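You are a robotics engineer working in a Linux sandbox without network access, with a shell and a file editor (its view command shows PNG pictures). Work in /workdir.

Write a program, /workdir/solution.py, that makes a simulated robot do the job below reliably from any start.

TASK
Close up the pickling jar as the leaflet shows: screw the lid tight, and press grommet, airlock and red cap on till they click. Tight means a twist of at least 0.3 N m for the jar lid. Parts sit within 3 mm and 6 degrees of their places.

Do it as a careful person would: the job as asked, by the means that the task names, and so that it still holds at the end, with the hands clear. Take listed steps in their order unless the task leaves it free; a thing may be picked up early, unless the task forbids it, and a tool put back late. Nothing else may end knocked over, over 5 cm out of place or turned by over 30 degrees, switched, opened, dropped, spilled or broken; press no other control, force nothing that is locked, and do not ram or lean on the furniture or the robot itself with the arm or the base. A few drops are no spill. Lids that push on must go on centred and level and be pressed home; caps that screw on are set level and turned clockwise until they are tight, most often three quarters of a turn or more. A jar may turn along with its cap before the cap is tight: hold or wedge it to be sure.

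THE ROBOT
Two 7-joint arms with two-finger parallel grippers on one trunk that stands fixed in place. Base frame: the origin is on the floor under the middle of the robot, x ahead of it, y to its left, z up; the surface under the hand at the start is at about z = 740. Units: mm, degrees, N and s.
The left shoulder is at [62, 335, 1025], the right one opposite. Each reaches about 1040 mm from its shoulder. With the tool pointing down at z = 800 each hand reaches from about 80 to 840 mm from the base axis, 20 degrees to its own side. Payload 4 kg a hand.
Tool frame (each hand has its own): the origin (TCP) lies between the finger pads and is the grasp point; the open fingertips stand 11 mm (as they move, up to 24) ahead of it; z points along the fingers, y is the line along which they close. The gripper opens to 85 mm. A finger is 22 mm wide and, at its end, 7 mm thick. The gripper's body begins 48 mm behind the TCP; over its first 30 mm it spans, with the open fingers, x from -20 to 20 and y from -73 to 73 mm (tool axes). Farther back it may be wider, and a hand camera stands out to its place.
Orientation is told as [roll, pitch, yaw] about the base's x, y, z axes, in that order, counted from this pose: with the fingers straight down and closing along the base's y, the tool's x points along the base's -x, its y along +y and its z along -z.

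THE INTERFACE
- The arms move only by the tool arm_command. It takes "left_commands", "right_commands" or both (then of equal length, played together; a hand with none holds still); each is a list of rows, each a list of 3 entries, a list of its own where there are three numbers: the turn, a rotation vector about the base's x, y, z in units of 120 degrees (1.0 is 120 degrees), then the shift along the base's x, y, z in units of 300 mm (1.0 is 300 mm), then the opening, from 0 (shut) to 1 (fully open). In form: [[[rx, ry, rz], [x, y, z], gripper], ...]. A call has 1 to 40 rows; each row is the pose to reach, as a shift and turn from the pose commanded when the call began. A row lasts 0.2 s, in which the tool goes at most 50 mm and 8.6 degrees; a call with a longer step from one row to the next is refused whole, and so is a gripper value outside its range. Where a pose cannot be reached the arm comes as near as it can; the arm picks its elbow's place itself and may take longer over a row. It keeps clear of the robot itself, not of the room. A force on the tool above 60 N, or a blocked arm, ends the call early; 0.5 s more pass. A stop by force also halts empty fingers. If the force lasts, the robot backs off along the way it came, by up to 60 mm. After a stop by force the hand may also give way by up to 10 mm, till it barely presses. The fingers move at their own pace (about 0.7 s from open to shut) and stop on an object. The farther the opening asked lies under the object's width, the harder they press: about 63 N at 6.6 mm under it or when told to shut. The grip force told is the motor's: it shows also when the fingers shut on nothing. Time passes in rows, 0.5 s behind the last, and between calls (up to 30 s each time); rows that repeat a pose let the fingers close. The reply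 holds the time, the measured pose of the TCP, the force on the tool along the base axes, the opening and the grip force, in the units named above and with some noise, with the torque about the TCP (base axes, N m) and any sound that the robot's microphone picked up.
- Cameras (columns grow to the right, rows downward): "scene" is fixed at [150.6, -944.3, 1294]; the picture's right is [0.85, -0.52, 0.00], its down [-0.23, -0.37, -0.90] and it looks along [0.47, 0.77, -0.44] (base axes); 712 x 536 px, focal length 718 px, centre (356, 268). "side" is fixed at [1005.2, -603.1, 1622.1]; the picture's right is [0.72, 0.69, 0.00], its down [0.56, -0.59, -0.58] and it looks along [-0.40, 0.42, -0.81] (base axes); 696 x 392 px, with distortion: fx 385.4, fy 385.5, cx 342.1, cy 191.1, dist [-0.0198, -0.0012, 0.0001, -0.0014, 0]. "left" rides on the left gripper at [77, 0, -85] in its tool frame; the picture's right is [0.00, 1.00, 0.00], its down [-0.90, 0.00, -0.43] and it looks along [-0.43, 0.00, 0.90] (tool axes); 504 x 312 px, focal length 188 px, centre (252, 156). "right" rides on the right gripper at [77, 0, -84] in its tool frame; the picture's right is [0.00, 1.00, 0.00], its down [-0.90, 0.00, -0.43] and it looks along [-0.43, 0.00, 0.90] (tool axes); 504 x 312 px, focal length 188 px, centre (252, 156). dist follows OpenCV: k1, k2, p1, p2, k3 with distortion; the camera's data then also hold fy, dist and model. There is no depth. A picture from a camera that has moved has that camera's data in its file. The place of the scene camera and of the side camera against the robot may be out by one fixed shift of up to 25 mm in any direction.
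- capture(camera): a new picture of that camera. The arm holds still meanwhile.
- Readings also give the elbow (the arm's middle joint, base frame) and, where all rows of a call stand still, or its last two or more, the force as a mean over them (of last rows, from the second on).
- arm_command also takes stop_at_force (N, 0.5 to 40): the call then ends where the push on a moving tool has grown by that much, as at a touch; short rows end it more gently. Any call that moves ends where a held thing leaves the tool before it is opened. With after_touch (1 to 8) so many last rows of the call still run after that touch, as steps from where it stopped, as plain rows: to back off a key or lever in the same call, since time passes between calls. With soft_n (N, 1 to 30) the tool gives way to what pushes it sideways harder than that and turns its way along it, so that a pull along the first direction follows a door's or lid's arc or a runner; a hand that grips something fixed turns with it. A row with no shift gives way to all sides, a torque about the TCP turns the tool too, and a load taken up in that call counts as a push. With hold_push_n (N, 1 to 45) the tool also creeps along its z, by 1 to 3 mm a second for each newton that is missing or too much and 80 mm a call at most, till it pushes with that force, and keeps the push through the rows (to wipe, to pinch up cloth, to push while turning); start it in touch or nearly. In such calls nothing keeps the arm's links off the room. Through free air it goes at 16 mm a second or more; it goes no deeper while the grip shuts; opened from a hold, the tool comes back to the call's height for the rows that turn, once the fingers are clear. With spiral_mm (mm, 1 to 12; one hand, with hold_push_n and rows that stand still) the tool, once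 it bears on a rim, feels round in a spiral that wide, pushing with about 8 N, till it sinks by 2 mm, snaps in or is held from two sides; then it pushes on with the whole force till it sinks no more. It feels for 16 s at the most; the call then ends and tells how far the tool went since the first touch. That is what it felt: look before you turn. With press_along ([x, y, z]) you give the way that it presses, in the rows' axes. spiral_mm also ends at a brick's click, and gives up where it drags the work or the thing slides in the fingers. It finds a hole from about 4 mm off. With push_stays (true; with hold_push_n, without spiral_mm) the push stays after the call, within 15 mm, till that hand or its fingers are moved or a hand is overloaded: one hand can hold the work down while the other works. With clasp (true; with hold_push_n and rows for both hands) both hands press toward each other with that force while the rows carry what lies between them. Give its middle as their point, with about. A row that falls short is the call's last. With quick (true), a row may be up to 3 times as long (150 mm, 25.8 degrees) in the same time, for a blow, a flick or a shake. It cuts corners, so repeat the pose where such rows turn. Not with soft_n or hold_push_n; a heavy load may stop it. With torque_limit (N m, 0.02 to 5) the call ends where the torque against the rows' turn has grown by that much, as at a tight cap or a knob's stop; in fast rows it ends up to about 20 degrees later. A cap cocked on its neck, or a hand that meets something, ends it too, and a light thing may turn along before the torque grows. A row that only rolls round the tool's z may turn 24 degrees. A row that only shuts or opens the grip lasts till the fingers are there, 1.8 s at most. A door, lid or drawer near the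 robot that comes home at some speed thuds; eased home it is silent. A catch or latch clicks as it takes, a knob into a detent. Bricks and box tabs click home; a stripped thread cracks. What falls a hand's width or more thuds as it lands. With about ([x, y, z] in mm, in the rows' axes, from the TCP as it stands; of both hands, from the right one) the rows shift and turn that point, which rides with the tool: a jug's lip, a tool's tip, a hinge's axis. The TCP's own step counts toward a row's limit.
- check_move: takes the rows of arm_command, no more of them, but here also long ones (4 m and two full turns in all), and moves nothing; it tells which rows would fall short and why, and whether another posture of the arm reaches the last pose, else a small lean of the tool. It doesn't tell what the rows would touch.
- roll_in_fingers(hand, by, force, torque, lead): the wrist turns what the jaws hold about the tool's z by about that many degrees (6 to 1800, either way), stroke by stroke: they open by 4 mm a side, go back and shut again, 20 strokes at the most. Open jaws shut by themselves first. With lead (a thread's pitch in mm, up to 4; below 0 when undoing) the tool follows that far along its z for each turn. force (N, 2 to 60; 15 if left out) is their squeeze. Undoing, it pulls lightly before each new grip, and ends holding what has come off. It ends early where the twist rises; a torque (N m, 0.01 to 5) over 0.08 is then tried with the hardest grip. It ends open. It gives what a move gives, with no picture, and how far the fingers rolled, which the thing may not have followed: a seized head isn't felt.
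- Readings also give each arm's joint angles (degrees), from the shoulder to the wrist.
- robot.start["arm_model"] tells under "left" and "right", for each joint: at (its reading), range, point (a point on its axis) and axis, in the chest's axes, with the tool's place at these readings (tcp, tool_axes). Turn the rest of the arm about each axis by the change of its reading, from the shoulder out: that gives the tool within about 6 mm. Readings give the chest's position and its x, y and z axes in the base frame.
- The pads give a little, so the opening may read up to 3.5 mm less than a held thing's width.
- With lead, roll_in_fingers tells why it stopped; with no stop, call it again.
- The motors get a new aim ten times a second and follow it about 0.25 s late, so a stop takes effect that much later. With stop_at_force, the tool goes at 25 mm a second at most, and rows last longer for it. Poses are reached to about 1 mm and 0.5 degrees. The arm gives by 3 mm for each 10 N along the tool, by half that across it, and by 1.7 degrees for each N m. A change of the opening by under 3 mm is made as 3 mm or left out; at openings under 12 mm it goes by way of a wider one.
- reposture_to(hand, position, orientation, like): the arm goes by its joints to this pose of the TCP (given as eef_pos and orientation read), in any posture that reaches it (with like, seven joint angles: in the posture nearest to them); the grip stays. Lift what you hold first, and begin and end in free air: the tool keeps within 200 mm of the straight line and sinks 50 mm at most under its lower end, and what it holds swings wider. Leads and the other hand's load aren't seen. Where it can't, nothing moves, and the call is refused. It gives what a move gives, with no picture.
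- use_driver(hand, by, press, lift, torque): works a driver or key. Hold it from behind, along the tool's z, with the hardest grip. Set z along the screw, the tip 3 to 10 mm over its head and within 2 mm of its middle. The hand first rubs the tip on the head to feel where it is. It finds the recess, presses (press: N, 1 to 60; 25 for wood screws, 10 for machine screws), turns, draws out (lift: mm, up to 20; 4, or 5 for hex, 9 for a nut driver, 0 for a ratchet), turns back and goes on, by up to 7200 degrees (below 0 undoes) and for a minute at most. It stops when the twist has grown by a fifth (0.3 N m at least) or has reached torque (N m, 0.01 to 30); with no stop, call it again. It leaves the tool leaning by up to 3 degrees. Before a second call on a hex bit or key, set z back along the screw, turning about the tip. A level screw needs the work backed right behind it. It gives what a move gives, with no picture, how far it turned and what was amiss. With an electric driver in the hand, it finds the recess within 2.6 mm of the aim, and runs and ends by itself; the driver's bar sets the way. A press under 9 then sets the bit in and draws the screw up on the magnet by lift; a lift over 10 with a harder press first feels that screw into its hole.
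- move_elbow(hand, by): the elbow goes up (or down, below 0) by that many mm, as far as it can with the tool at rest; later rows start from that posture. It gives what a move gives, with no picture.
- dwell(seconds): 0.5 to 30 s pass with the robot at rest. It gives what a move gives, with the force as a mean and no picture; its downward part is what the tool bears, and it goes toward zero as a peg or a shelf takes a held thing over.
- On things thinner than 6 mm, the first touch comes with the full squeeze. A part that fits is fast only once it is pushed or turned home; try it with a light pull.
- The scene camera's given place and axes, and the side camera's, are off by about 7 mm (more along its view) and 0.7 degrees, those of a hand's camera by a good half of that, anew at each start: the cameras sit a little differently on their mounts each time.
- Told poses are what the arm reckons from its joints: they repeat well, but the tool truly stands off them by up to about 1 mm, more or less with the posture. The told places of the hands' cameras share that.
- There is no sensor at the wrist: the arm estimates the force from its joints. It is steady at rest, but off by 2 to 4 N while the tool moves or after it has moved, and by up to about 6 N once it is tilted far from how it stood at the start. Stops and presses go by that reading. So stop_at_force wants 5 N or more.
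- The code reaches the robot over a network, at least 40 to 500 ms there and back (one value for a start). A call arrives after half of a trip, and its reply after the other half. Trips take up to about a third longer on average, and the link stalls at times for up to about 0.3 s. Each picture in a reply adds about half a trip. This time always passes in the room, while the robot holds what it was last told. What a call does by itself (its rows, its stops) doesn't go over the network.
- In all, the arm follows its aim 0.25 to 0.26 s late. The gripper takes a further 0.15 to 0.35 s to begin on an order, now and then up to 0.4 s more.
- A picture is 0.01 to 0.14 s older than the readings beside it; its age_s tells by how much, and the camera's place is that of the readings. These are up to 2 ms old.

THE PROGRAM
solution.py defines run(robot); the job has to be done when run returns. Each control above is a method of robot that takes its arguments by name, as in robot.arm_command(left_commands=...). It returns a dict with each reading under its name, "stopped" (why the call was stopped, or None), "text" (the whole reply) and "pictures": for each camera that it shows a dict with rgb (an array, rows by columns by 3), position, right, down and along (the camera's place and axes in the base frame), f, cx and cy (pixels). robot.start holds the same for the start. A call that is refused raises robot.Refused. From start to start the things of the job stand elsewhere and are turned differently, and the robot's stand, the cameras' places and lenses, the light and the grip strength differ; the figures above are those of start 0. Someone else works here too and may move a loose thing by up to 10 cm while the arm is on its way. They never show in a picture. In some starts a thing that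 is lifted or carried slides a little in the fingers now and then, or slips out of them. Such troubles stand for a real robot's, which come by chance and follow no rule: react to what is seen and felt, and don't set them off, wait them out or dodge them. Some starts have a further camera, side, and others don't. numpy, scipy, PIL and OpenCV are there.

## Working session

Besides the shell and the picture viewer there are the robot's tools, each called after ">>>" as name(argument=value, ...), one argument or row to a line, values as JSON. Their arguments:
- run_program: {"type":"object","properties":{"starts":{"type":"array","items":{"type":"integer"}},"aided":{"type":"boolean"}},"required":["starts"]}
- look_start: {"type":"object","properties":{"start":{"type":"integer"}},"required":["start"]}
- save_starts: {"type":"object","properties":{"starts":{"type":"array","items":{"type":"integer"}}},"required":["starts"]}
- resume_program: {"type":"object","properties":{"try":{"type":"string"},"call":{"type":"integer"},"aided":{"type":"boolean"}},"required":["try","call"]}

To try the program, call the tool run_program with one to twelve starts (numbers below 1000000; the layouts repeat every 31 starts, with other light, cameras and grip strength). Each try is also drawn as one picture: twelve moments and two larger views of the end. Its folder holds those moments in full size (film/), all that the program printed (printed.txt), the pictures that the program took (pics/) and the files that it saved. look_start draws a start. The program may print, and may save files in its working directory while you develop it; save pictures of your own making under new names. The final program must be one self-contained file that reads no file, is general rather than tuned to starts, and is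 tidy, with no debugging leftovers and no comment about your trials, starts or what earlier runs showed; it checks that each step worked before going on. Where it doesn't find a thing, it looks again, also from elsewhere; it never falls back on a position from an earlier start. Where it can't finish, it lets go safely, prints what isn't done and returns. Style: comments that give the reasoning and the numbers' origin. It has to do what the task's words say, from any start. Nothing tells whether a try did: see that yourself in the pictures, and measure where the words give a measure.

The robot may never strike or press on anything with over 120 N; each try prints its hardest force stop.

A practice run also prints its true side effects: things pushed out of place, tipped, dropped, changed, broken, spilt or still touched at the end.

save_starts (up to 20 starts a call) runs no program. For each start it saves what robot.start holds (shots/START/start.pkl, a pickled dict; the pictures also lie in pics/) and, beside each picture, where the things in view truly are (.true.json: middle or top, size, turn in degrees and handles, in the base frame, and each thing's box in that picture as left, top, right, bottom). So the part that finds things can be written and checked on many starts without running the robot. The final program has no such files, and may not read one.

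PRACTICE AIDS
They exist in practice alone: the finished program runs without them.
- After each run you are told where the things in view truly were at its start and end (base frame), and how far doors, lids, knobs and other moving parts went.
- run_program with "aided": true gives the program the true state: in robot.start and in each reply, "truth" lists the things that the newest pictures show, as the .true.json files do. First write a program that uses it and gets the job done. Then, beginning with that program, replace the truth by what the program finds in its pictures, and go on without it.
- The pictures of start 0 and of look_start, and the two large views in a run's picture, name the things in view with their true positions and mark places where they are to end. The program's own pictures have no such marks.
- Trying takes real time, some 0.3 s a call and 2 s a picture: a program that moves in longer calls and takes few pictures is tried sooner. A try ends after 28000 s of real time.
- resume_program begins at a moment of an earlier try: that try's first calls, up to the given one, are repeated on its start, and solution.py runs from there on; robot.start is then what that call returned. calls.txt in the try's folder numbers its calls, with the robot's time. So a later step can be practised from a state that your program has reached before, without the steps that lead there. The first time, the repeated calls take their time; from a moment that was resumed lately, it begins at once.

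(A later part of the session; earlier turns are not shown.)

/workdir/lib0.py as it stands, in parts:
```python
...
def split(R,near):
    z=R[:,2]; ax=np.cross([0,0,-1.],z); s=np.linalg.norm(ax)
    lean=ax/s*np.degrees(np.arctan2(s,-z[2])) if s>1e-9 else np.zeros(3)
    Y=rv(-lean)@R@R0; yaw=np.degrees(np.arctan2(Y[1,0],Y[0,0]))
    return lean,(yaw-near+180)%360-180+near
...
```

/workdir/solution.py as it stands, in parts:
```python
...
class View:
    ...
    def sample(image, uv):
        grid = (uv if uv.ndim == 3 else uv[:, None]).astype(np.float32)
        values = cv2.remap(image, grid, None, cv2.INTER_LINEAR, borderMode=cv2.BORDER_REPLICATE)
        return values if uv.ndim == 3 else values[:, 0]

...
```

```bash
cd /workdir; cp solution.py final_v7.py; rm -rf src_v7; cp -r src src_v7; python - <<'EOF'
import random,os,collections
c=collections.Counter()
used=set()
for d in os.listdir('runs'):
    if '_start' in d:
        n,s=d.split('_start'); s=int(s); used.add(s)
        if n in('019','021','022'): c[s%31]+=1
print(sorted(c.items()))
random.seed(8)
L=list(range(31)); random.shuffle(L)
L+=random.sample(range(31),5)
S=[31*random.randrange(200,30000)+l for l in L]
assert not used&set(S)
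for i in range(3): print(S[12*i:12*i+12],[s%31 for s in S[12*i:12*i+12]])
EOF
df -h /workdir | tail -1
```

```text
[(0, 1), (1, 1), (2, 1), (3, 1), (4, 1), (5, 1), (6, 1), (7, 1), (8, 1), (9, 1), (10, 1), (11, 1), (12, 1), (13, 1), (14, 1), (15, 1), (16, 1), (17, 1), (18, 2), (19, 1), (20, 1), (21, 1), (22, 1), (23, 2), (24, 1), (25, 1), (26, 1), (27, 1), (28, 2), (29, 1), (30, 3)]
[70282, 398685, 636180, 848852, 389383, 115647, 677482, 65180, 349983, 244324, 708415, 93598] [5, 25, 29, 10, 23, 17, 8, 18, 24, 13, 3, 9]
[511644, 923881, 666211, 531169, 921830, 217403, 596933, 827385, 150583, 622510, 71606, 554437] [20, 19, 21, 15, 14, 0, 28, 26, 16, 30, 27, 2]
[44238, 502594, 719113, 203116, 156748, 880101, 594308, 469673, 746638, 599809, 901085, 458392] [1, 22, 6, 4, 12, 11, 7, 23, 3, 21, 8, 26]
/dev/vda        252G  4.1G   78G   6% /
```

>>> run_program(
  starts=[70282,398685,636180,848852,389383,115647,677482,65180,349983,244324,708415,93598],
  aided=false,
)

```text
start 70282: the program ran to its end; ended at 646 s after 321 calls; force stops 0; side effects: none; picture: runs/026_start70282/film.png
truly, at the start (base frame, mm): glass weight middle [760.0, 30.0, 759.0], turned -101.0 degrees; jar gasket middle [589.0, 129.0, 753.0], turned 147.0 degrees; float cup middle [694.0, -482.0, 756.0], turned 81.0 degrees; jar lid middle [709.0, 150.0, 765.0], turned 168.0 degrees; grommet middle [599.0, -9.0, 756.0], turned 147.0 degrees; airlock middle [663.0, -298.0, 765.0], turned 148.0 degrees; airlock cap middle [649.0, -369.0, 754.0], turned 152.0 degrees; pickling jar middle [700.0, -100.0, 797.0], turned -90.0 degrees; lid board middle [670.0, 109.0, 744.0], turned -82.0 degrees; airlock board middle [648.0, -289.0, 757.0], turned -104.0 degrees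; spout middle [576.0, -625.0, 801.0], turned -90.0 degrees
truly, at the end (base frame, mm): glass weight middle [699.0, -100.0, 843.0], turned -106.0 degrees; jar gasket middle [700.0, -101.0, 854.0], turned 125.0 degrees; float cup middle [698.0, -101.0, 914.0], turned 123.0 degrees; jar lid middle [700.0, -100.0, 860.0], turned 134.0 degrees; grommet middle [700.0, -100.0, 877.0], turned 140.0 degrees; airlock middle [700.0, -100.0, 901.0], turned -161.0 degrees; airlock cap middle [700.0, -100.0, 938.0], turned 127.0 degrees; spout middle [576.0, -625.0, 801.0], turned -90.0 degrees; inlet elbow middle [589.0, -685.0, 766.0], turned -90.0 degrees; airlock board middle [654.0, -287.0, 757.0], turned -102.0 degrees; carbon cartridge middle [685.0, -595.0, 785.0], turned -90.0 degrees; fittings board middle [595.0, -710.0, 751.0], turned -90.0 degrees; drain stopper middle [595.0, -740.0, 762.0], turned -90.0 degrees; mineral cartridge middle [695.0, -665.0, 785.0], turned -90.0 degrees
red cap: the red cap slipped out of the fingers
The jar is closed up.

start 398685: the program ran to its end; ended at 609 s after 285 calls; force stops 0; side effects: none; picture: runs/026_start398685/film.png
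truly, at the start (base frame, mm): glass weight middle [581.0, -114.0, 751.0], turned -26.0 degrees; jar gasket middle [751.0, 89.0, 753.0], turned -132.0 degrees; float cup middle [567.0, -206.0, 750.0], turned -141.0 degrees; jar lid middle [751.0, 203.0, 765.0], turned 125.0 degrees; grommet middle [542.0, -395.0, 748.0], turned -2.0 degrees; airlock middle [736.0, -340.0, 765.0], turned -128.0 degrees; airlock cap middle [748.0, -484.0, 746.0], turned 46.0 degrees; pickling jar middle [700.0, -100.0, 797.0], turned -90.0 degrees; lid board middle [666.0, 138.0, 744.0], turned -82.0 degrees; spout middle [576.0, -625.0, 801.0], turned -90.0 degrees
truly, at the end (base frame, mm): glass weight middle [701.0, -101.0, 843.0], turned -49.0 degrees; jar gasket middle [700.0, -100.0, 854.0], turned -159.0 degrees; float cup middle [700.0, -101.0, 914.0], turned 38.0 degrees; jar lid middle [700.0, -100.0, 860.0], turned 96.0 degrees; grommet middle [700.0, -100.0, 877.0], turned 28.0 degrees; airlock middle [700.0, -100.0, 901.0], turned -151.0 degrees; airlock cap middle [700.0, -100.0, 938.0], turned 87.0 degrees; spout middle [576.0, -625.0, 801.0], turned -90.0 degrees; airlock board middle [668.0, -319.0, 757.0], turned -90.0 degrees; inlet elbow middle [589.0, -685.0, 766.0], turned -90.0 degrees; carbon cartridge middle [685.0, -595.0, 785.0], turned -90.0 degrees; fittings board middle [595.0, -710.0, 751.0], turned -90.0 degrees; drain stopper middle [595.0, -740.0, 762.0], turned -90.0 degrees; mineral cartridge middle [695.0, -665.0, 785.0], turned -90.0 degrees
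The jar is closed up.

start 636180: the program ran to its end; ended at 573 s after 282 calls; force stops 0; side effects: none; picture: runs/026_start636180/film.png
truly, at the start (base frame, mm): glass weight middle [596.0, -27.0, 756.0], turned -155.0 degrees; jar gasket middle [593.0, -201.0, 745.0], turned 142.0 degrees; float cup middle [687.0, -368.0, 764.0], turned -112.0 degrees; jar lid middle [663.0, 105.0, 765.0], turned 173.0 degrees; grommet middle [618.0, -396.0, 756.0], turned 44.0 degrees; airlock middle [522.0, -226.0, 757.0], turned 127.0 degrees; airlock cap middle [685.0, -499.0, 754.0], turned 32.0 degrees; spout middle [576.0, -675.0, 801.0], turned -90.0 degrees; airlock board middle [705.0, -408.0, 757.0], turned -83.0 degrees; carbon cartridge middle [685.0, -645.0, 785.0], turned -90.0 degrees; inlet elbow middle [589.0, -735.0, 766.0], turned -90.0 degrees
truly, at the end (base frame, mm): glass weight middle [700.0, -149.0, 843.0], turned -147.0 degrees; jar gasket middle [700.0, -150.0, 854.0], turned 166.0 degrees; float cup middle [700.0, -150.0, 914.0], turned -84.0 degrees; jar lid middle [700.0, -150.0, 860.0], turned 160.0 degrees; grommet middle [700.0, -150.0, 877.0], turned 68.0 degrees; airlock middle [700.0, -150.0, 901.0], turned 132.0 degrees; airlock cap middle [700.0, -150.0, 938.0], turned 75.0 degrees; spout middle [576.0, -675.0, 801.0], turned -90.0 degrees; airlock board middle [705.0, -408.0, 757.0], turned -83.0 degrees; carbon cartridge middle [685.0, -645.0, 785.0], turned -90.0 degrees; inlet elbow middle [589.0, -735.0, 766.0], turned -90.0 degrees; fittings board middle [595.0, -760.0, 751.0], turned -90.0 degrees
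The jar is closed up.

start 848852: the program ran to its end; ended at 605 s after 297 calls; force stops 0; side effects: none; picture: runs/026_start848852/film.png
truly, at the start (base frame, mm): glass weight middle [708.0, 248.0, 758.0], turned 22.0 degrees; jar gasket middle [596.0, 234.0, 753.0], turned -84.0 degrees; float cup middle [542.0, -314.0, 764.0], turned -82.0 degrees; jar lid middle [562.0, -45.0, 757.0], turned -18.0 degrees; grommet middle [689.0, -329.0, 756.0], turned -14.0 degrees; airlock middle [580.0, -129.0, 757.0], turned -62.0 degrees; airlock cap middle [604.0, -437.0, 752.0], turned 103.0 degrees; pickling jar middle [700.0, -100.0, 797.0], turned -90.0 degrees; lid board middle [648.0, 140.0, 744.0], turned -98.0 degrees; spout middle [576.0, -625.0, 801.0], turned -90.0 degrees; airlock board middle [620.0, -333.0, 757.0], turned -87.0 degrees; carbon cartridge middle [685.0, -595.0, 785.0], turned -90.0 degrees; inlet elbow middle [589.0, -685.0, 766.0], turned -90.0 degrees
truly, at the end (base frame, mm): glass weight middle [699.0, -100.0, 843.0], turned -50.0 degrees; jar gasket middle [700.0, -101.0, 854.0], turned -103.0 degrees; float cup middle [699.0, -101.0, 914.0], turned -50.0 degrees; jar lid middle [700.0, -100.0, 860.0], turned -31.0 degrees; grommet middle [700.0, -100.0, 877.0], turned 25.0 degrees; airlock middle [700.0, -100.0, 901.0], turned -52.0 degrees; airlock cap middle [700.0, -100.0, 938.0], turned 156.0 degrees; spout middle [576.0, -625.0, 801.0], turned -90.0 degrees; airlock board middle [620.0, -333.0, 757.0], turned -87.0 degrees; inlet elbow middle [589.0, -685.0, 766.0], turned -90.0 degrees; carbon cartridge middle [685.0, -595.0, 785.0], turned -90.0 degrees; fittings board middle [595.0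, -710.0, 751.0], turned -90.0 degrees; drain stopper middle [595.0, -740.0, 762.0], turned -90.0 degrees; mineral cartridge middle [695.0, -665.0, 785.0], turned -90.0 degrees
airlock: it moved while the hand was on its way
The jar is closed up.

start 389383: the program ran to its end; ended at 590 s after 289 calls; force stops 0; side effects: none; picture: runs/026_start389383/film.png
truly, at the start (base frame, mm): glass weight middle [626.0, 193.0, 751.0], turned 14.0 degrees; jar gasket middle [795.0, -100.0, 745.0], turned -123.0 degrees; float cup middle [601.0, -184.0, 756.0], turned -147.0 degrees; jar lid middle [592.0, -33.0, 764.0], turned -76.0 degrees; grommet middle [639.0, -548.0, 748.0], turned 138.0 degrees; airlock middle [547.0, -301.0, 757.0], turned -168.0 degrees; airlock cap middle [746.0, -576.0, 746.0], turned 39.0 degrees; lid board middle [681.0, 45.0, 744.0], turned -77.0 degrees; pickling jar middle [700.0, -200.0, 797.0], turned -90.0 degrees; pickling jar leaflet middle [953.0, 22.0, 873.0], turned -89.0 degrees; airlock board middle [684.0, -414.0, 757.0], turned -94.0 degrees; spout middle [576.0, -725.0, 801.0], turned -90.0 degrees
truly, at the end (base frame, mm): glass weight middle [700.0, -200.0, 843.0], turned -7.0 degrees; jar gasket middle [700.0, -200.0, 854.0], turned -114.0 degrees; float cup middle [698.0, -201.0, 914.0], turned -148.0 degrees; jar lid middle [700.0, -200.0, 860.0], turned -99.0 degrees; grommet middle [700.0, -200.0, 877.0], turned 85.0 degrees; airlock middle [700.0, -200.0, 901.0], turned -153.0 degrees; airlock cap middle [700.0, -200.0, 938.0], turned 82.0 degrees; airlock board middle [684.0, -414.0, 757.0], turned -94.0 degrees; spout middle [576.0, -725.0, 801.0], turned -90.0 degrees;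 pickling jar middle [700.0, -200.0, 797.0], turned -94.0 degrees; carbon cartridge middle [685.0, -695.0, 785.0], turned -90.0 degrees
The jar is closed up.

start 115647: the program ran to its end; ended at 677 s after 362 calls; force stops 0; side effects: none; picture: runs/026_start115647/film.png
truly, at the start (base frame, mm): glass weight middle [540.0, 162.0, 751.0], turned -52.0 degrees; jar gasket middle [674.0, 164.0, 753.0], turned -50.0 degrees; float cup middle [676.0, -280.0, 764.0], turned -99.0 degrees; jar lid middle [565.0, -148.0, 757.0], turned 107.0 degrees; grommet middle [526.0, -230.0, 748.0], turned 109.0 degrees; airlock middle [608.0, -327.0, 765.0], turned -5.0 degrees; airlock cap middle [661.0, -420.0, 754.0], turned -103.0 degrees; airlock board middle [679.0, -339.0, 757.0], turned -81.0 degrees; spout middle [576.0, -675.0, 801.0], turned -90.0 degrees; pickling jar middle [700.0, -150.0, 797.0], turned -90.0 degrees; lid board middle [690.0, 129.0, 744.0], turned -102.0 degrees
truly, at the end (base frame, mm): glass weight middle [699.0, -151.0, 843.0], turned -74.0 degrees; jar gasket middle [700.0, -150.0, 854.0], turned -54.0 degrees; float cup middle [698.0, -152.0, 914.0], turned -74.0 degrees; jar lid middle [700.0, -150.0, 860.0], turned 92.0 degrees; grommet middle [700.0, -150.0, 877.0], turned 125.0 degrees; airlock middle [700.0, -150.0, 901.0], turned 112.0 degrees; airlock cap middle [700.0, -150.0, 938.0], turned -27.0 degrees; spout middle [576.0, -675.0, 801.0], turned -90.0 degrees; airlock board middle [679.0, -339.0, 757.0], turned -81.0 degrees; carbon cartridge middle [685.0, -645.0, 785.0], turned -90.0 degrees; inlet elbow middle [589.0, -735.0, 766.0], turned -90.0 degrees; fittings board middle [595.0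, -760.0, 751.0], turned -90.0 degrees
lid: the robot refused a call (row 1 steps farther than a row can; nothing moved)
red cap: a move of the right hand ended early (right hand out of reach, approached as far as the arm can)
red cap: it sits askew
The jar is closed up.

start 677482: the program ran to its end; ended at 519 s after 280 calls; force stops 0; side effects: none; picture: runs/026_start677482/film.png
truly, at the start (base frame, mm): glass weight middle [640.0, 130.0, 759.0], turned -137.0 degrees; jar gasket middle [722.0, -12.0, 752.0], turned 166.0 degrees; float cup middle [690.0, -212.0, 756.0], turned -76.0 degrees; jar lid middle [531.0, -25.0, 757.0], turned 59.0 degrees; grommet middle [661.0, -322.0, 756.0], turned 0.0 degrees; airlock middle [586.0, -223.0, 757.0], turned 155.0 degrees; airlock cap middle [576.0, -440.0, 754.0], turned -157.0 degrees; airlock board middle [659.0, -373.0, 757.0], turned -103.0 degrees; spout middle [576.0, -625.0, 801.0], turned -90.0 degrees
truly, at the end (base frame, mm): glass weight middle [700.0, -100.0, 843.0], turned -158.0 degrees; jar gasket middle [700.0, -100.0, 854.0], turned -156.0 degrees; float cup middle [699.0, -101.0, 914.0], turned -66.0 degrees; jar lid middle [700.0, -100.0, 860.0], turned 46.0 degrees; grommet middle [700.0, -100.0, 877.0], turned 28.0 degrees; airlock middle [700.0, -100.0, 901.0], turned -167.0 degrees; airlock cap middle [700.0, -100.0, 938.0], turned -114.0 degrees; spout middle [576.0, -625.0, 801.0], turned -90.0 degrees; airlock board middle [659.0, -373.0, 757.0], turned -103.0 degrees; inlet elbow middle [589.0, -685.0, 766.0], turned -90.0 degrees; carbon cartridge middle [685.0, -595.0, 785.0], turned -90.0 degrees; fittings board middle [595.0, -710.0,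 751.0], turned -90.0 degrees; drain stopper middle [595.0, -740.0, 762.0], turned -90.0 degrees; mineral cartridge middle [695.0, -665.0, 785.0], turned -90.0 degrees
The jar is closed up.

start 65180: the program ran to its end; ended at 600 s after 297 calls; force stops 0; side effects: none; picture: runs/026_start65180/film.png
truly, at the start (base frame, mm): glass weight middle [559.0, -128.0, 751.0], turned -14.0 degrees; jar gasket middle [630.0, 18.0, 750.0], turned -8.0 degrees; float cup middle [733.0, -461.0, 756.0], turned -27.0 degrees; jar lid middle [557.0, 270.0, 762.0], turned -90.0 degrees; grommet middle [631.0, -221.0, 756.0], turned 164.0 degrees; airlock middle [812.0, -344.0, 757.0], turned 6.0 degrees; airlock cap middle [784.0, -198.0, 746.0], turned -103.0 degrees; spout middle [576.0, -625.0, 801.0], turned -90.0 degrees; airlock board middle [607.0, -320.0, 757.0], turned -90.0 degrees; carbon cartridge middle [685.0, -595.0, 785.0], turned -90.0 degrees; inlet elbow middle [589.0, -685.0, 766.0], turned -90.0 degrees; lid board middle [635.0, 139.0, 744.0], turned -92.0 degrees; mineral cartridge middle [695.0, -665.0, 785.0], turned -90.0 degrees; fittings board middle [595.0, -710.0, 751.0], turned -90.0 degrees; drain stopper middle [595.0, -740.0, 762.0], turned -90.0 degrees; pickling jar middle [700.0, -100.0, 797.0], turned -90.0 degrees
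truly, at the end (base frame, mm): glass weight middle [699.0, -100.0, 843.0], turned -20.0 degrees; jar gasket middle [700.0, -100.0, 854.0], turned 1.0 degrees; float cup middle [699.0, -100.0, 914.0], turned 19.0 degrees; jar lid middle [700.0, -100.0, 860.0], turned -147.0 degrees; grommet middle [700.0, -100.0, 877.0], turned 172.0 degrees; airlock middle [700.0, -100.0, 901.0], turned -115.0 degrees; airlock cap middle [700.0, -100.0, 938.0], turned -119.0 degrees; spout middle [576.0, -625.0, 801.0], turned -90.0 degrees; airlock board middle [607.0, -320.0, 757.0], turned -90.0 degrees; inlet elbow middle [589.0, -685.0, 766.0], turned -90.0 degrees; carbon cartridge middle [685.0, -595.0, 785.0], turned -90.0 degrees; fittings board middle [595.0, -710.0, 751.0], turned -90.0 degrees; drain stopper middle [595.0, -740.0, 762.0], turned -90.0 degrees; mineral cartridge middle [695.0, -665.0, 785.0], turned -90.0 degrees
float cup: the fingers closed to 18 mm without it
The jar is closed up.

start 349983: the program ran to its end; ended at 638 s after 325 calls; force stops 0; side effects: none; picture: runs/026_start349983/film.png
truly, at the start (base frame, mm): glass weight middle [691.0, 235.0, 759.0], turned 170.0 degrees; jar gasket middle [585.0, 48.0, 753.0], turned 121.0 degrees; float cup middle [587.0, -225.0, 756.0], turned 53.0 degrees; jar lid middle [746.0, 58.0, 765.0], turned 130.0 degrees; grommet middle [735.0, -363.0, 756.0], turned 97.0 degrees; airlock middle [724.0, -272.0, 764.0], turned -177.0 degrees; airlock cap middle [577.0, -43.0, 746.0], turned 24.0 degrees; airlock board middle [686.0, -369.0, 757.0], turned -91.0 degrees; spout middle [576.0, -625.0, 801.0], turned -90.0 degrees; carbon cartridge middle [685.0, -595.0,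 785.0], turned -90.0 degrees; pickling jar middle [700.0, -100.0, 797.0], turned -90.0 degrees; lid board middle [657.0, 133.0, 744.0], turned -84.0 degrees; inlet elbow middle [589.0, -685.0, 766.0], turned -90.0 degrees
truly, at the end (base frame, mm): glass weight middle [700.0, -101.0, 843.0], turned 147.0 degrees; jar gasket middle [700.0, -100.0, 854.0], turned 111.0 degrees; float cup middle [700.0, -101.0, 914.0], turned 61.0 degrees; jar lid middle [700.0, -100.0, 860.0], turned 121.0 degrees; grommet middle [700.0, -100.0, 877.0], turned 137.0 degrees; airlock middle [700.0, -100.0, 901.0], turned -132.0 degrees; airlock cap middle [700.0, -100.0, 938.0], turned 22.0 degrees; spout middle [576.0, -625.0, 801.0], turned -90.0 degrees; inlet elbow middle [589.0, -685.0, 766.0], turned -90.0 degrees; airlock board middle [686.0, -369.0, 757.0], turned -91.0 degrees; carbon cartridge middle [685.0, -595.0, 785.0], turned -90.0 degrees; fittings board middle [595.0, -710.0, 751.0], turned -90.0 degrees; drain stopper middle [595.0, -740.0, 762.0], turned -90.0 degrees; mineral cartridge middle [695.0, -665.0, 785.0], turned -90.0 degrees
The jar is closed up.

start 244324: the program ran to its end; ended at 632 s after 318 calls; force stops 0; side effects: none; picture: runs/026_start244324/film.png
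truly, at the start (base frame, mm): glass weight middle [607.0, 153.0, 759.0], turned 143.0 degrees; jar gasket middle [795.0, 51.0, 752.0], turned 135.0 degrees; float cup middle [776.0, -198.0, 756.0], turned -108.0 degrees; jar lid middle [582.0, -72.0, 757.0], turned -36.0 degrees; grommet middle [689.0, -392.0, 756.0], turned -35.0 degrees; airlock middle [581.0, -434.0, 757.0], turned -74.0 degrees; airlock cap middle [541.0, -258.0, 746.0], turned -81.0 degrees; lid board middle [714.0, 144.0, 744.0], turned -70.0 degrees; pickling jar middle [700.0, -100.0, 797.0], turned -90.0 degrees; airlock board middle [697.0, -362.0, 757.0], turned -91.0 degrees; spout middle [576.0, -625.0, 801.0], turned -90.0 degrees; carbon cartridge middle [685.0, -595.0, 785.0], turned -90.0 degrees
truly, at the end (base frame, mm): glass weight middle [700.0, -102.0, 843.0], turned 123.0 degrees; jar gasket middle [699.0, -100.0, 854.0], turned 137.0 degrees; float cup middle [700.0, -100.0, 914.0], turned -143.0 degrees; jar lid middle [700.0, -100.0, 860.0], turned -48.0 degrees; grommet middle [700.0, -100.0, 877.0], turned -7.0 degrees; airlock middle [700.0, -100.0, 901.0], turned -59.0 degrees; airlock cap middle [700.0, -100.0, 938.0], turned -73.0 degrees; spout middle [576.0, -625.0, 801.0], turned -90.0 degrees; inlet elbow middle [589.0, -685.0, 766.0], turned -90.0 degrees; carbon cartridge middle [685.0, -595.0, 785.0], turned -90.0 degrees; airlock board middle [697.0, -362.0, 757.0], turned -91.0 degrees; fittings board middle [595.0, -710.0, 751.0], turned -90.0 degrees; drain stopper middle [595.0, -740.0, 762.0], turned -90.0 degrees; mineral cartridge middle [695.0, -665.0, 785.0], turned -90.0 degrees
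airlock: the airlock slipped out of the fingers
The jar is closed up.

start 708415: the program ran to its end; ended at 537 s after 293 calls; force stops 0; side effects: none; picture: runs/026_start708415/film.png
truly, at the start (base frame, mm): glass weight middle [657.0, 287.0, 751.0], turned -120.0 degrees; jar gasket middle [590.0, 133.0, 753.0], turned -88.0 degrees; float cup middle [599.0, -127.0, 756.0], turned 35.0 degrees; jar lid middle [584.0, -26.0, 757.0], turned -33.0 degrees; grommet middle [645.0, -464.0, 756.0], turned 135.0 degrees; airlock middle [583.0, -383.0, 765.0], turned -163.0 degrees; airlock cap middle [715.0, -299.0, 754.0], turned -50.0 degrees; lid board middle [659.0, 116.0, 744.0], turned -97.0 degrees; airlock board middle [649.0, -364.0, 757.0], turned -108.0 degrees; pickling jar middle [700.0, -100.0, 797.0], turned -90.0 degrees; spout middle [576.0, -625.0, 801.0], turned -90.0 degrees
truly, at the end (base frame, mm): glass weight middle [699.0, -99.0, 843.0], turned -158.0 degrees; jar gasket middle [700.0, -101.0, 854.0], turned -110.0 degrees; float cup middle [700.0, -101.0, 914.0], turned -7.0 degrees; jar lid middle [700.0, -100.0, 860.0], turned -47.0 degrees; grommet middle [700.0, -100.0, 877.0], turned 175.0 degrees; airlock middle [700.0, -100.0, 901.0], turned -158.0 degrees; airlock cap middle [700.0, -100.0, 938.0], turned -23.0 degrees; spout middle [576.0, -625.0, 801.0], turned -90.0 degrees; airlock board middle [649.0, -364.0, 757.0], turned -108.0 degrees; inlet elbow middle [589.0, -685.0, 766.0], turned -90.0 degrees; carbon cartridge middle [685.0, -595.0, 785.0], turned -90.0 degrees; fittings board middle [595.0, -710.0, 751.0], turned -90.0 degrees; drain stopper middle [595.0, -740.0, 762.0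], turned -90.0 degrees; mineral cartridge middle [695.0, -665.0, 785.0], turned -90.0 degrees
The jar is closed up.

start 93598: the program ran to its end; ended at 725 s after 349 calls; force stops 0; side effects: none; picture: runs/026_start93598/film.png
truly, at the start (base frame, mm): glass weight middle [762.0, 186.0, 759.0], turned 147.0 degrees; jar gasket middle [642.0, 180.0, 753.0], turned -104.0 degrees; float cup middle [594.0, -106.0, 756.0], turned -144.0 degrees; jar lid middle [568.0, -24.0, 761.0], turned 164.0 degrees; grommet middle [607.0, -152.0, 748.0], turned 143.0 degrees; airlock middle [511.0, -532.0, 757.0], turned 2.0 degrees; airlock cap middle [561.0, -220.0, 746.0], turned 152.0 degrees; pickling jar middle [700.0, -150.0, 797.0], turned -90.0 degrees; lid board middle [674.0, 97.0, 744.0], turned -86.0 degrees
truly, at the end (base frame, mm): glass weight middle [700.0, -149.0, 843.0], turned 122.0 degrees; jar gasket middle [700.0, -151.0, 854.0], turned -124.0 degrees; float cup middle [698.0, -152.0, 914.0], turned -147.0 degrees; jar lid middle [700.0, -150.0, 860.0], turned 152.0 degrees; grommet middle [700.0, -150.0, 877.0], turned 137.0 degrees; airlock middle [700.0, -150.0, 901.0], turned 25.0 degrees; airlock cap middle [700.0, -150.0, 938.0], turned 165.0 degrees; spout middle [576.0, -675.0, 801.0], turned -90.0 degrees; airlock board middle [669.0, -430.0, 757.0], turned -100.0 degrees; carbon cartridge middle [685.0, -645.0, 785.0], turned -90.0 degrees; inlet elbow middle [589.0, -735.0, 766.0], turned -90.0 degrees; fittings board middle [595.0, -760.0, 751.0], turned -90.0 degrees
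The jar is closed up.
```

```bash
cd /workdir; ls runs/026_start115647; ls runs/026_start115647/pics | wc -l; ls runs/026_start115647/pics | tail -5; head -c 1500 runs/026_start115647/calls.txt; cat runs/026_start115647/printed.txt
```

```text
calls.txt
film
film.png
pics
printed.txt
solution.py
212
384_left.png
390_right.json
390_right.png
391_left.json
391_left.png
1 7.7 s reposture_to
2 15.9 s reposture_to
3 19.5 s arm_command
4 19.6 s capture
5 23.1 s arm_command
6 23.2 s capture
7 27.7 s arm_command
8 31.2 s arm_command
9 34.4 s reposture_to
10 37.7 s arm_command
11 37.8 s capture
12 40.7 s arm_command
13 40.8 s capture
14 43.8 s arm_command
15 48.0 s arm_command
16 48.1 s capture
17 51.0 s arm_command
18 51.1 s capture
19 54.7 s arm_command
20 66.6 s arm_command
21 66.7 s capture
22 69.9 s arm_command
23 70.0 s capture
24 71.1 s check_move
25 74.3 s arm_command
26 74.5 s capture
27 75.6 s arm_command
28 78.0 s arm_command
29 79.7 s arm_command
30 83.8 s arm_command
31 89.3 s arm_command
32 89.4 s capture
33 89.6 s capture
34 92.0 s arm_command
35 93.0 s arm_command
36 94.1 s arm_command
37 97.1 s arm_command
38 98.3 s arm_command
39 100.0 s arm_command
40 100.1 s capture
41 100.3 s capture
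42 106.8 s arm_command
43 110.3 s arm_command
44 110.5 s capture
45 113.7 s arm_command
46 113.8 s capture
47 115.0 s check_move
48 118.3 s arm_command
49 118.4 s capture
50 119.6 s arm_command
51 122.4 s arm_command
52 123.8 s arm_command
53 128.0 s arm_command
54 133.6 s arm_command
55 133.7 s capture
56 133.9 s capture
57 136.4 s arm_command
58 136.6 s capture
59 136.8 s capture
60 138.3 s arm_command
61 139.3 s arm_command
62 141.2 s arm_command
63 142.4 s arm_command
64 144.0 s arm_command
65 144.2 s capture
66 144.4 s capture
67 151.3 s arm_command
68 155.2 s arm_command
69 155.4 s capture
70 158.6 s arm_command
71 158.7 s capture
72 160.4 slid: the robot refused a call (row 1 steps farther than a row can; nothing moved)
red cap: a move of the right hand ended early (right hand out of reach, approached as far as the arm can)
red cap: it sits askew
The jar is closed up.
```

View /workdir/runs/026_start115647/film.png

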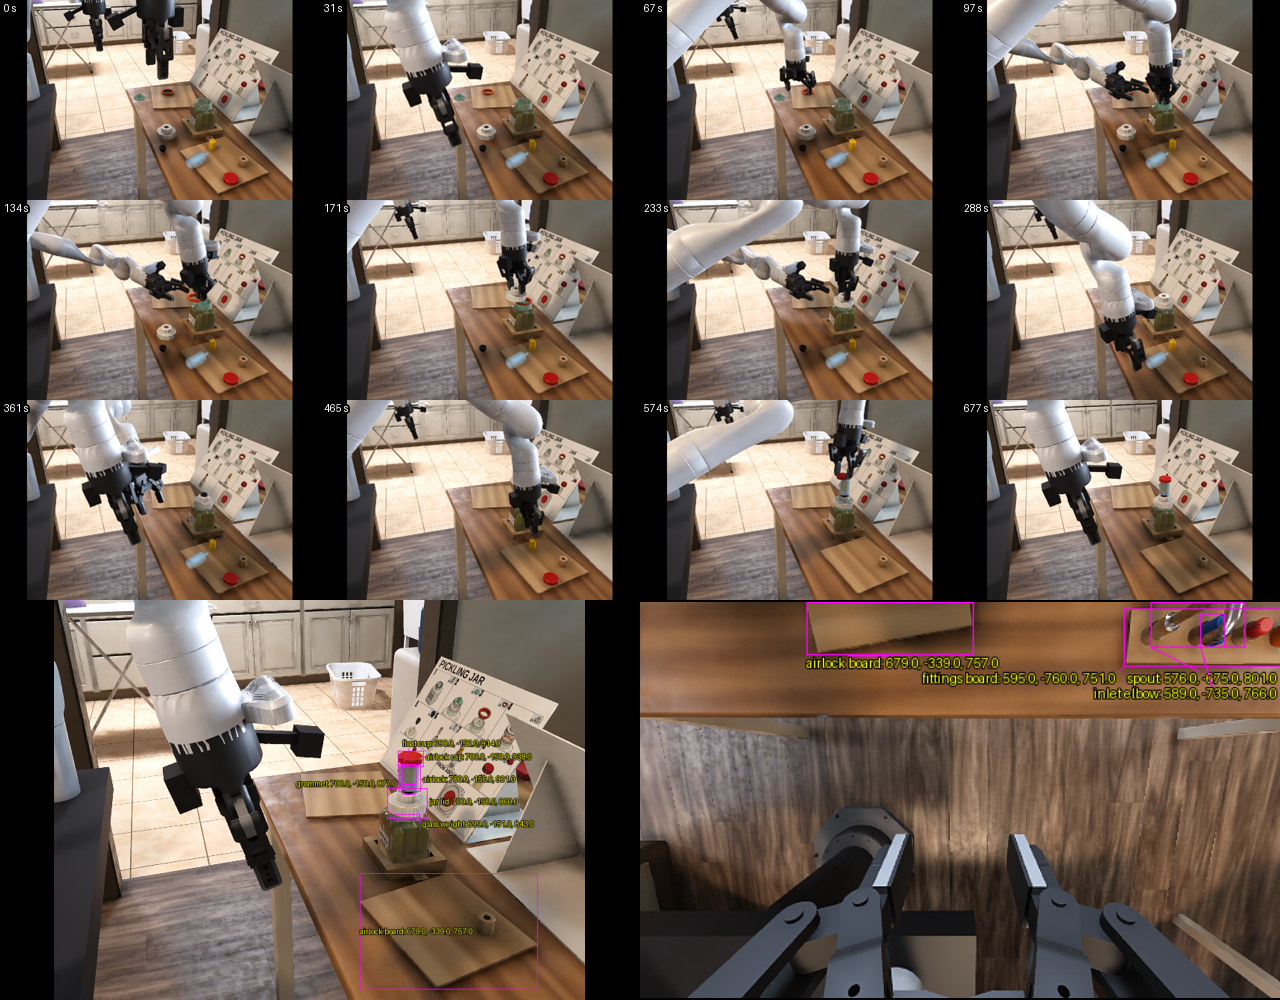

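```bash
cd /workdir/runs/026_start115647; sed -n '72,150p' calls.txt | awk '{printf "%s:%s:%s ", $1,$2,substr($4,1,3)}'; echo; echo; sed -n '285,362p' calls.txt | awk '{printf "%s:%s:%s ", $1,$2,substr($4,1,3)}'; echo; ls pics | grep png | tr '\n' ' '; cat pics/391_left.json; ls film
```

```text
72:160.4:che 73:163.4:arm 74:163.6:cap 75:164.7:arm 76:166.9:arm 77:168.7:arm 78:171.4:arm 79:176.8:arm 80:177.0:cap 81:177.2:cap 82:179.6:arm 83:179.8:cap 84:180.0:cap 85:181.5:arm 86:182.6:arm 87:184.6:arm 88:186.7:arm 89:188.3:arm 90:188.4:cap 91:188.6:cap 92:194.0:arm 93:194.1:cap 94:194.3:cap 95:196.9:arm 96:199.4:arm 97:201.8:arm 98:203.0:arm 99:205.4:arm 100:205.6:cap 101:205.8:cap 102:208.4:arm 103:210.2:arm 104:215.4:arm 105:218.4:arm 106:219.7:arm 107:222.8:arm 108:225.6:arm 109:226.6:arm 110:228.5:arm 111:232.6:arm 112:235.6:arm 113:236.9:arm 114:240.1:arm 115:243.0:arm 116:243.8:arm 117:245.6:arm 118:250.4:arm 119:252.8:arm 120:254.5:arm 121:256.1:arm 122:258.1:arm 123:259.3:arm 124:260.6:arm 125:262.0:arm 126:263.3:arm 127:264.5:arm 128:265.8:arm 129:267.0:arm 130:268.2:arm 131:269.5:arm 132:270.7:arm 133:271.8:arm 134:273.0:arm 135:273.1:cap 136:273.3:cap 137:279.7:arm 138:283.4:arm 139:283.5:cap 140:286.7:arm 141:286.8:cap 142:288.0:che 143:291.0:arm 144:291.2:cap 145:292.3:arm 146:294.8:arm 147:296.2:arm 148:299.1:arm 149:304.5:arm 150:304.6:cap 

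285:559.5:cap 286:559.7:cap 287:562.0:arm 288:562.1:cap 289:562.4:cap 290:564.6:arm 291:564.7:cap 292:564.9:cap 293:567.2:arm 294:568.3:arm 295:573.8:arm 296:578.2:arm 297:580.8:arm 298:582.0:arm 299:583.3:arm 300:584.9:arm 301:588.6:arm 302:588.8:cap 303:592.0:arm 304:592.1:cap 305:593.1:che 306:596.0:arm 307:596.1:cap 308:597.2:arm 309:599.7:arm 310:601.4:arm 311:604.9:arm 312:610.4:arm 313:610.5:cap 314:610.7:cap 315:613.1:arm 316:613.2:cap 317:613.4:cap 318:614.7:arm 319:615.8:arm 320:617.8:arm 321:618.8:arm 322:620.5:arm 323:622.1:arm 324:622.3:cap 325:622.5:cap 326:625.0:arm 327:625.5:che 328:625.6:cap 329:628.2:arm 330:628.3:cap 331:629.5:arm 332:631.7:arm 333:633.6:arm 334:635.7:arm 335:637.9:arm 336:638.0:cap 337:638.2:cap 338:640.6:arm 339:640.7:cap 340:640.9:cap 341:642.2:arm 342:643.3:arm 343:645.1:arm 344:646.8:arm 345:648.4:arm 346:648.5:cap 347:648.7:cap 348:651.8:arm 349:654.5:arm 350:655.7:arm 351:656.9:arm 352:658.2:arm 353:659.4:arm 354:660.6:arm 355:661.9:arm 356:663.1:arm 357:664.4:arm 358:665.6:arm 359:667.0:arm 360:672.4:arm 361:676.5:arm 
000_left.png 000_right.png 000_scene.png 000_side.png 006_left.png 009_right.png 016_right.png 018_right.png 022_left.png 025_left.png 029_right.png 031_right.png 035_right.png 043_right.png 044_left.png 052_right.png 053_left.png 057_right.png 060_right.png 063_right.png 071_right.png 072_left.png 074_right.png 075_left.png 082_right.png 083_left.png 087_right.png 089_right.png 093_right.png 100_right.png 101_left.png 103_right.png 104_left.png 111_right.png 112_left.png 115_right.png 116_left.png 124_right.png 125_left.png 164_right.png 165_left.png 168_right.png 170_right.png 174_right.png 181_right.png 182_left.png 184_right.png 185_left.png 191_right.png 192_left.png 211_left.png 214_left.png 217_left.png 224_left.png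 225_right.png 227_left.png 228_right.png 234_left.png 235_right.png 255_right.png 257_right.png 261_right.png 267_right.png 268_left.png 270_right.png 271_left.png 281_right.png 282_left.png 284_right.png 285_left.png 288_right.png 290_right.png 294_right.png 300_right.png 301_left.png 303_right.png 304_left.png 311_right.png 313_left.png 315_right.png 316_left.png 323_right.png 324_left.png 326_right.png 327_left.png 329_right.png 330_left.png 332_right.png 333_left.png 344_right.png 346_right.png 349_right.png 356_right.png 357_left.png 359_right.png 360_left.png 367_right.png 368_left.png 371_left.png 373_right.png 380_right.png 381_left.png 383_right.png 384_left.png 390_right.png 391_left.png {"position": [605.8, 9.1, 964.0], "right": [-0.8678, -0.497, -0.0005], "down": [-0.2508, 0.4388, -0.8628], "along": [0.4291, -0.7486, -0.5055], "f": 187.5, "cx": 252.0, "cy": 156.0, "age_s": 0.017}00_0s.png
01_31s.png
02_67s.png
03_97s.png
04_134s.png
05_171s.png
06_233s.png
07_288s.png
08_361s.png
09_465s.png
10_574s.png
11_677s.png
```

```bash
cd /workdir; cat mont.py | head -30; P=runs/026_start115647/pics; python mont.py v/a.png 4 1 $P/111_right.png $P/112_left.png $P/115_right.png $P/116_left.png $P/124_right.png $P/125_left.png $P/164_right.png $P/165_left.png; python mont.py v/b.png 4 1 $P/315_right.png $P/316_left.png $P/323_right.png $P/324_left.png $P/326_right.png $P/327_left.png $P/329_right.png $P/330_left.png $P/332_right.png $P/333_left.png $P/344_right.png $P/346_right.png $P/356_right.png $P/357_left.png $P/359_right.png $P/360_left.png $P/367_right.png $P/368_left.png $P/371_left.png $P/373_right.png; for n in 115_right 124_right 323_right 326_right 329_right 332_right 356_right 359_right 367_right; do cat $P/$n.json | cut -c1-140; echo; done
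```

```text
import sys,cv2,numpy as np
# usage: mont.py out cols scale files...   (file may be path:x0,y0,x1,y1)
out,cols,sc=sys.argv[1],int(sys.argv[2]),float(sys.argv[3])
ims=[]
for f in sys.argv[4:]:
    p,*c=f.split(':'); im=cv2.imread(p)
    if c: x0,y0,x1,y1=map(int,c[0].split(',')); im=im[y0:y1,x0:x1]
    im=cv2.resize(im,None,fx=sc,fy=sc,interpolation=cv2.INTER_CUBIC if sc>=1 else cv2.INTER_AREA)
    cv2.putText(im,p.split('/')[-1][:-4],(3,14),0,0.5,(0,255,255),1); ims.append(im)
H=max(i.shape[0] for i in ims);W=max(i.shape[1] for i in ims)
ims=[cv2.copyMakeBorder(i,0,H-i.shape[0],0,W-i.shape[1],0) for i in ims]
while len(ims)%cols: ims.append(ims[0]*0)
cv2.imwrite(out,np.vstack([np.hstack(ims[i:i+cols]) for i in range(0,len(ims),cols)]))
{"position": [629.9, -116.2, 1017.3], "right": [0.4832, 0.8755, 0.0013], "down": [0.7899, -0.4366, 0.4307], "along": [0.3776, -0.207, -0.902

{"position": [630.5, -115.2, 1017.2], "right": [0.4843, 0.875, -0.0042], "down": [0.7898, -0.435, 0.4326], "along": [0.3766, -0.2129, -0.901

{"position": [724.1, -138.0, 1073.5], "right": [0.4663, -0.8847, 0.0006], "down": [-0.8052, -0.4241, 0.4143], "along": [-0.3663, -0.1937, -0

{"position": [751.1, -118.0, 1049.6], "right": [0.4727, -0.8813, -0.0021], "down": [-0.7515, -0.4042, 0.5215], "along": [-0.4604, -0.2449, -

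{"position": [748.6, -119.2, 1047.4], "right": [0.4646, -0.8855, 0.0036], "down": [-0.7475, -0.3901, 0.5376], "along": [-0.4746, -0.2525, -0

{"position": [752.7, -117.9, 1048.9], "right": [0.4722, -0.8815, -0.0023], "down": [-0.7492, -0.4028, 0.5258], "along": [-0.4644, -0.2466, -

{"position": [711.1, -145.1, 1086.1], "right": [0.4654, -0.8851, 0.0008], "down": [-0.8519, -0.4477, 0.2719], "along": [-0.2402, -0.1272, -0

{"position": [748.3, -126.1, 1070.6], "right": [0.4659, -0.8849, 0.0005], "down": [-0.8552, -0.4501, 0.2572], "along": [-0.2273, -0.1202, -0

{"position": [743.0, -128.4, 1105.3], "right": [0.4731, -0.881, -0.0046], "down": [-0.8473, -0.4564, 0.2715], "along": [-0.2413, -0.1246, -0
```

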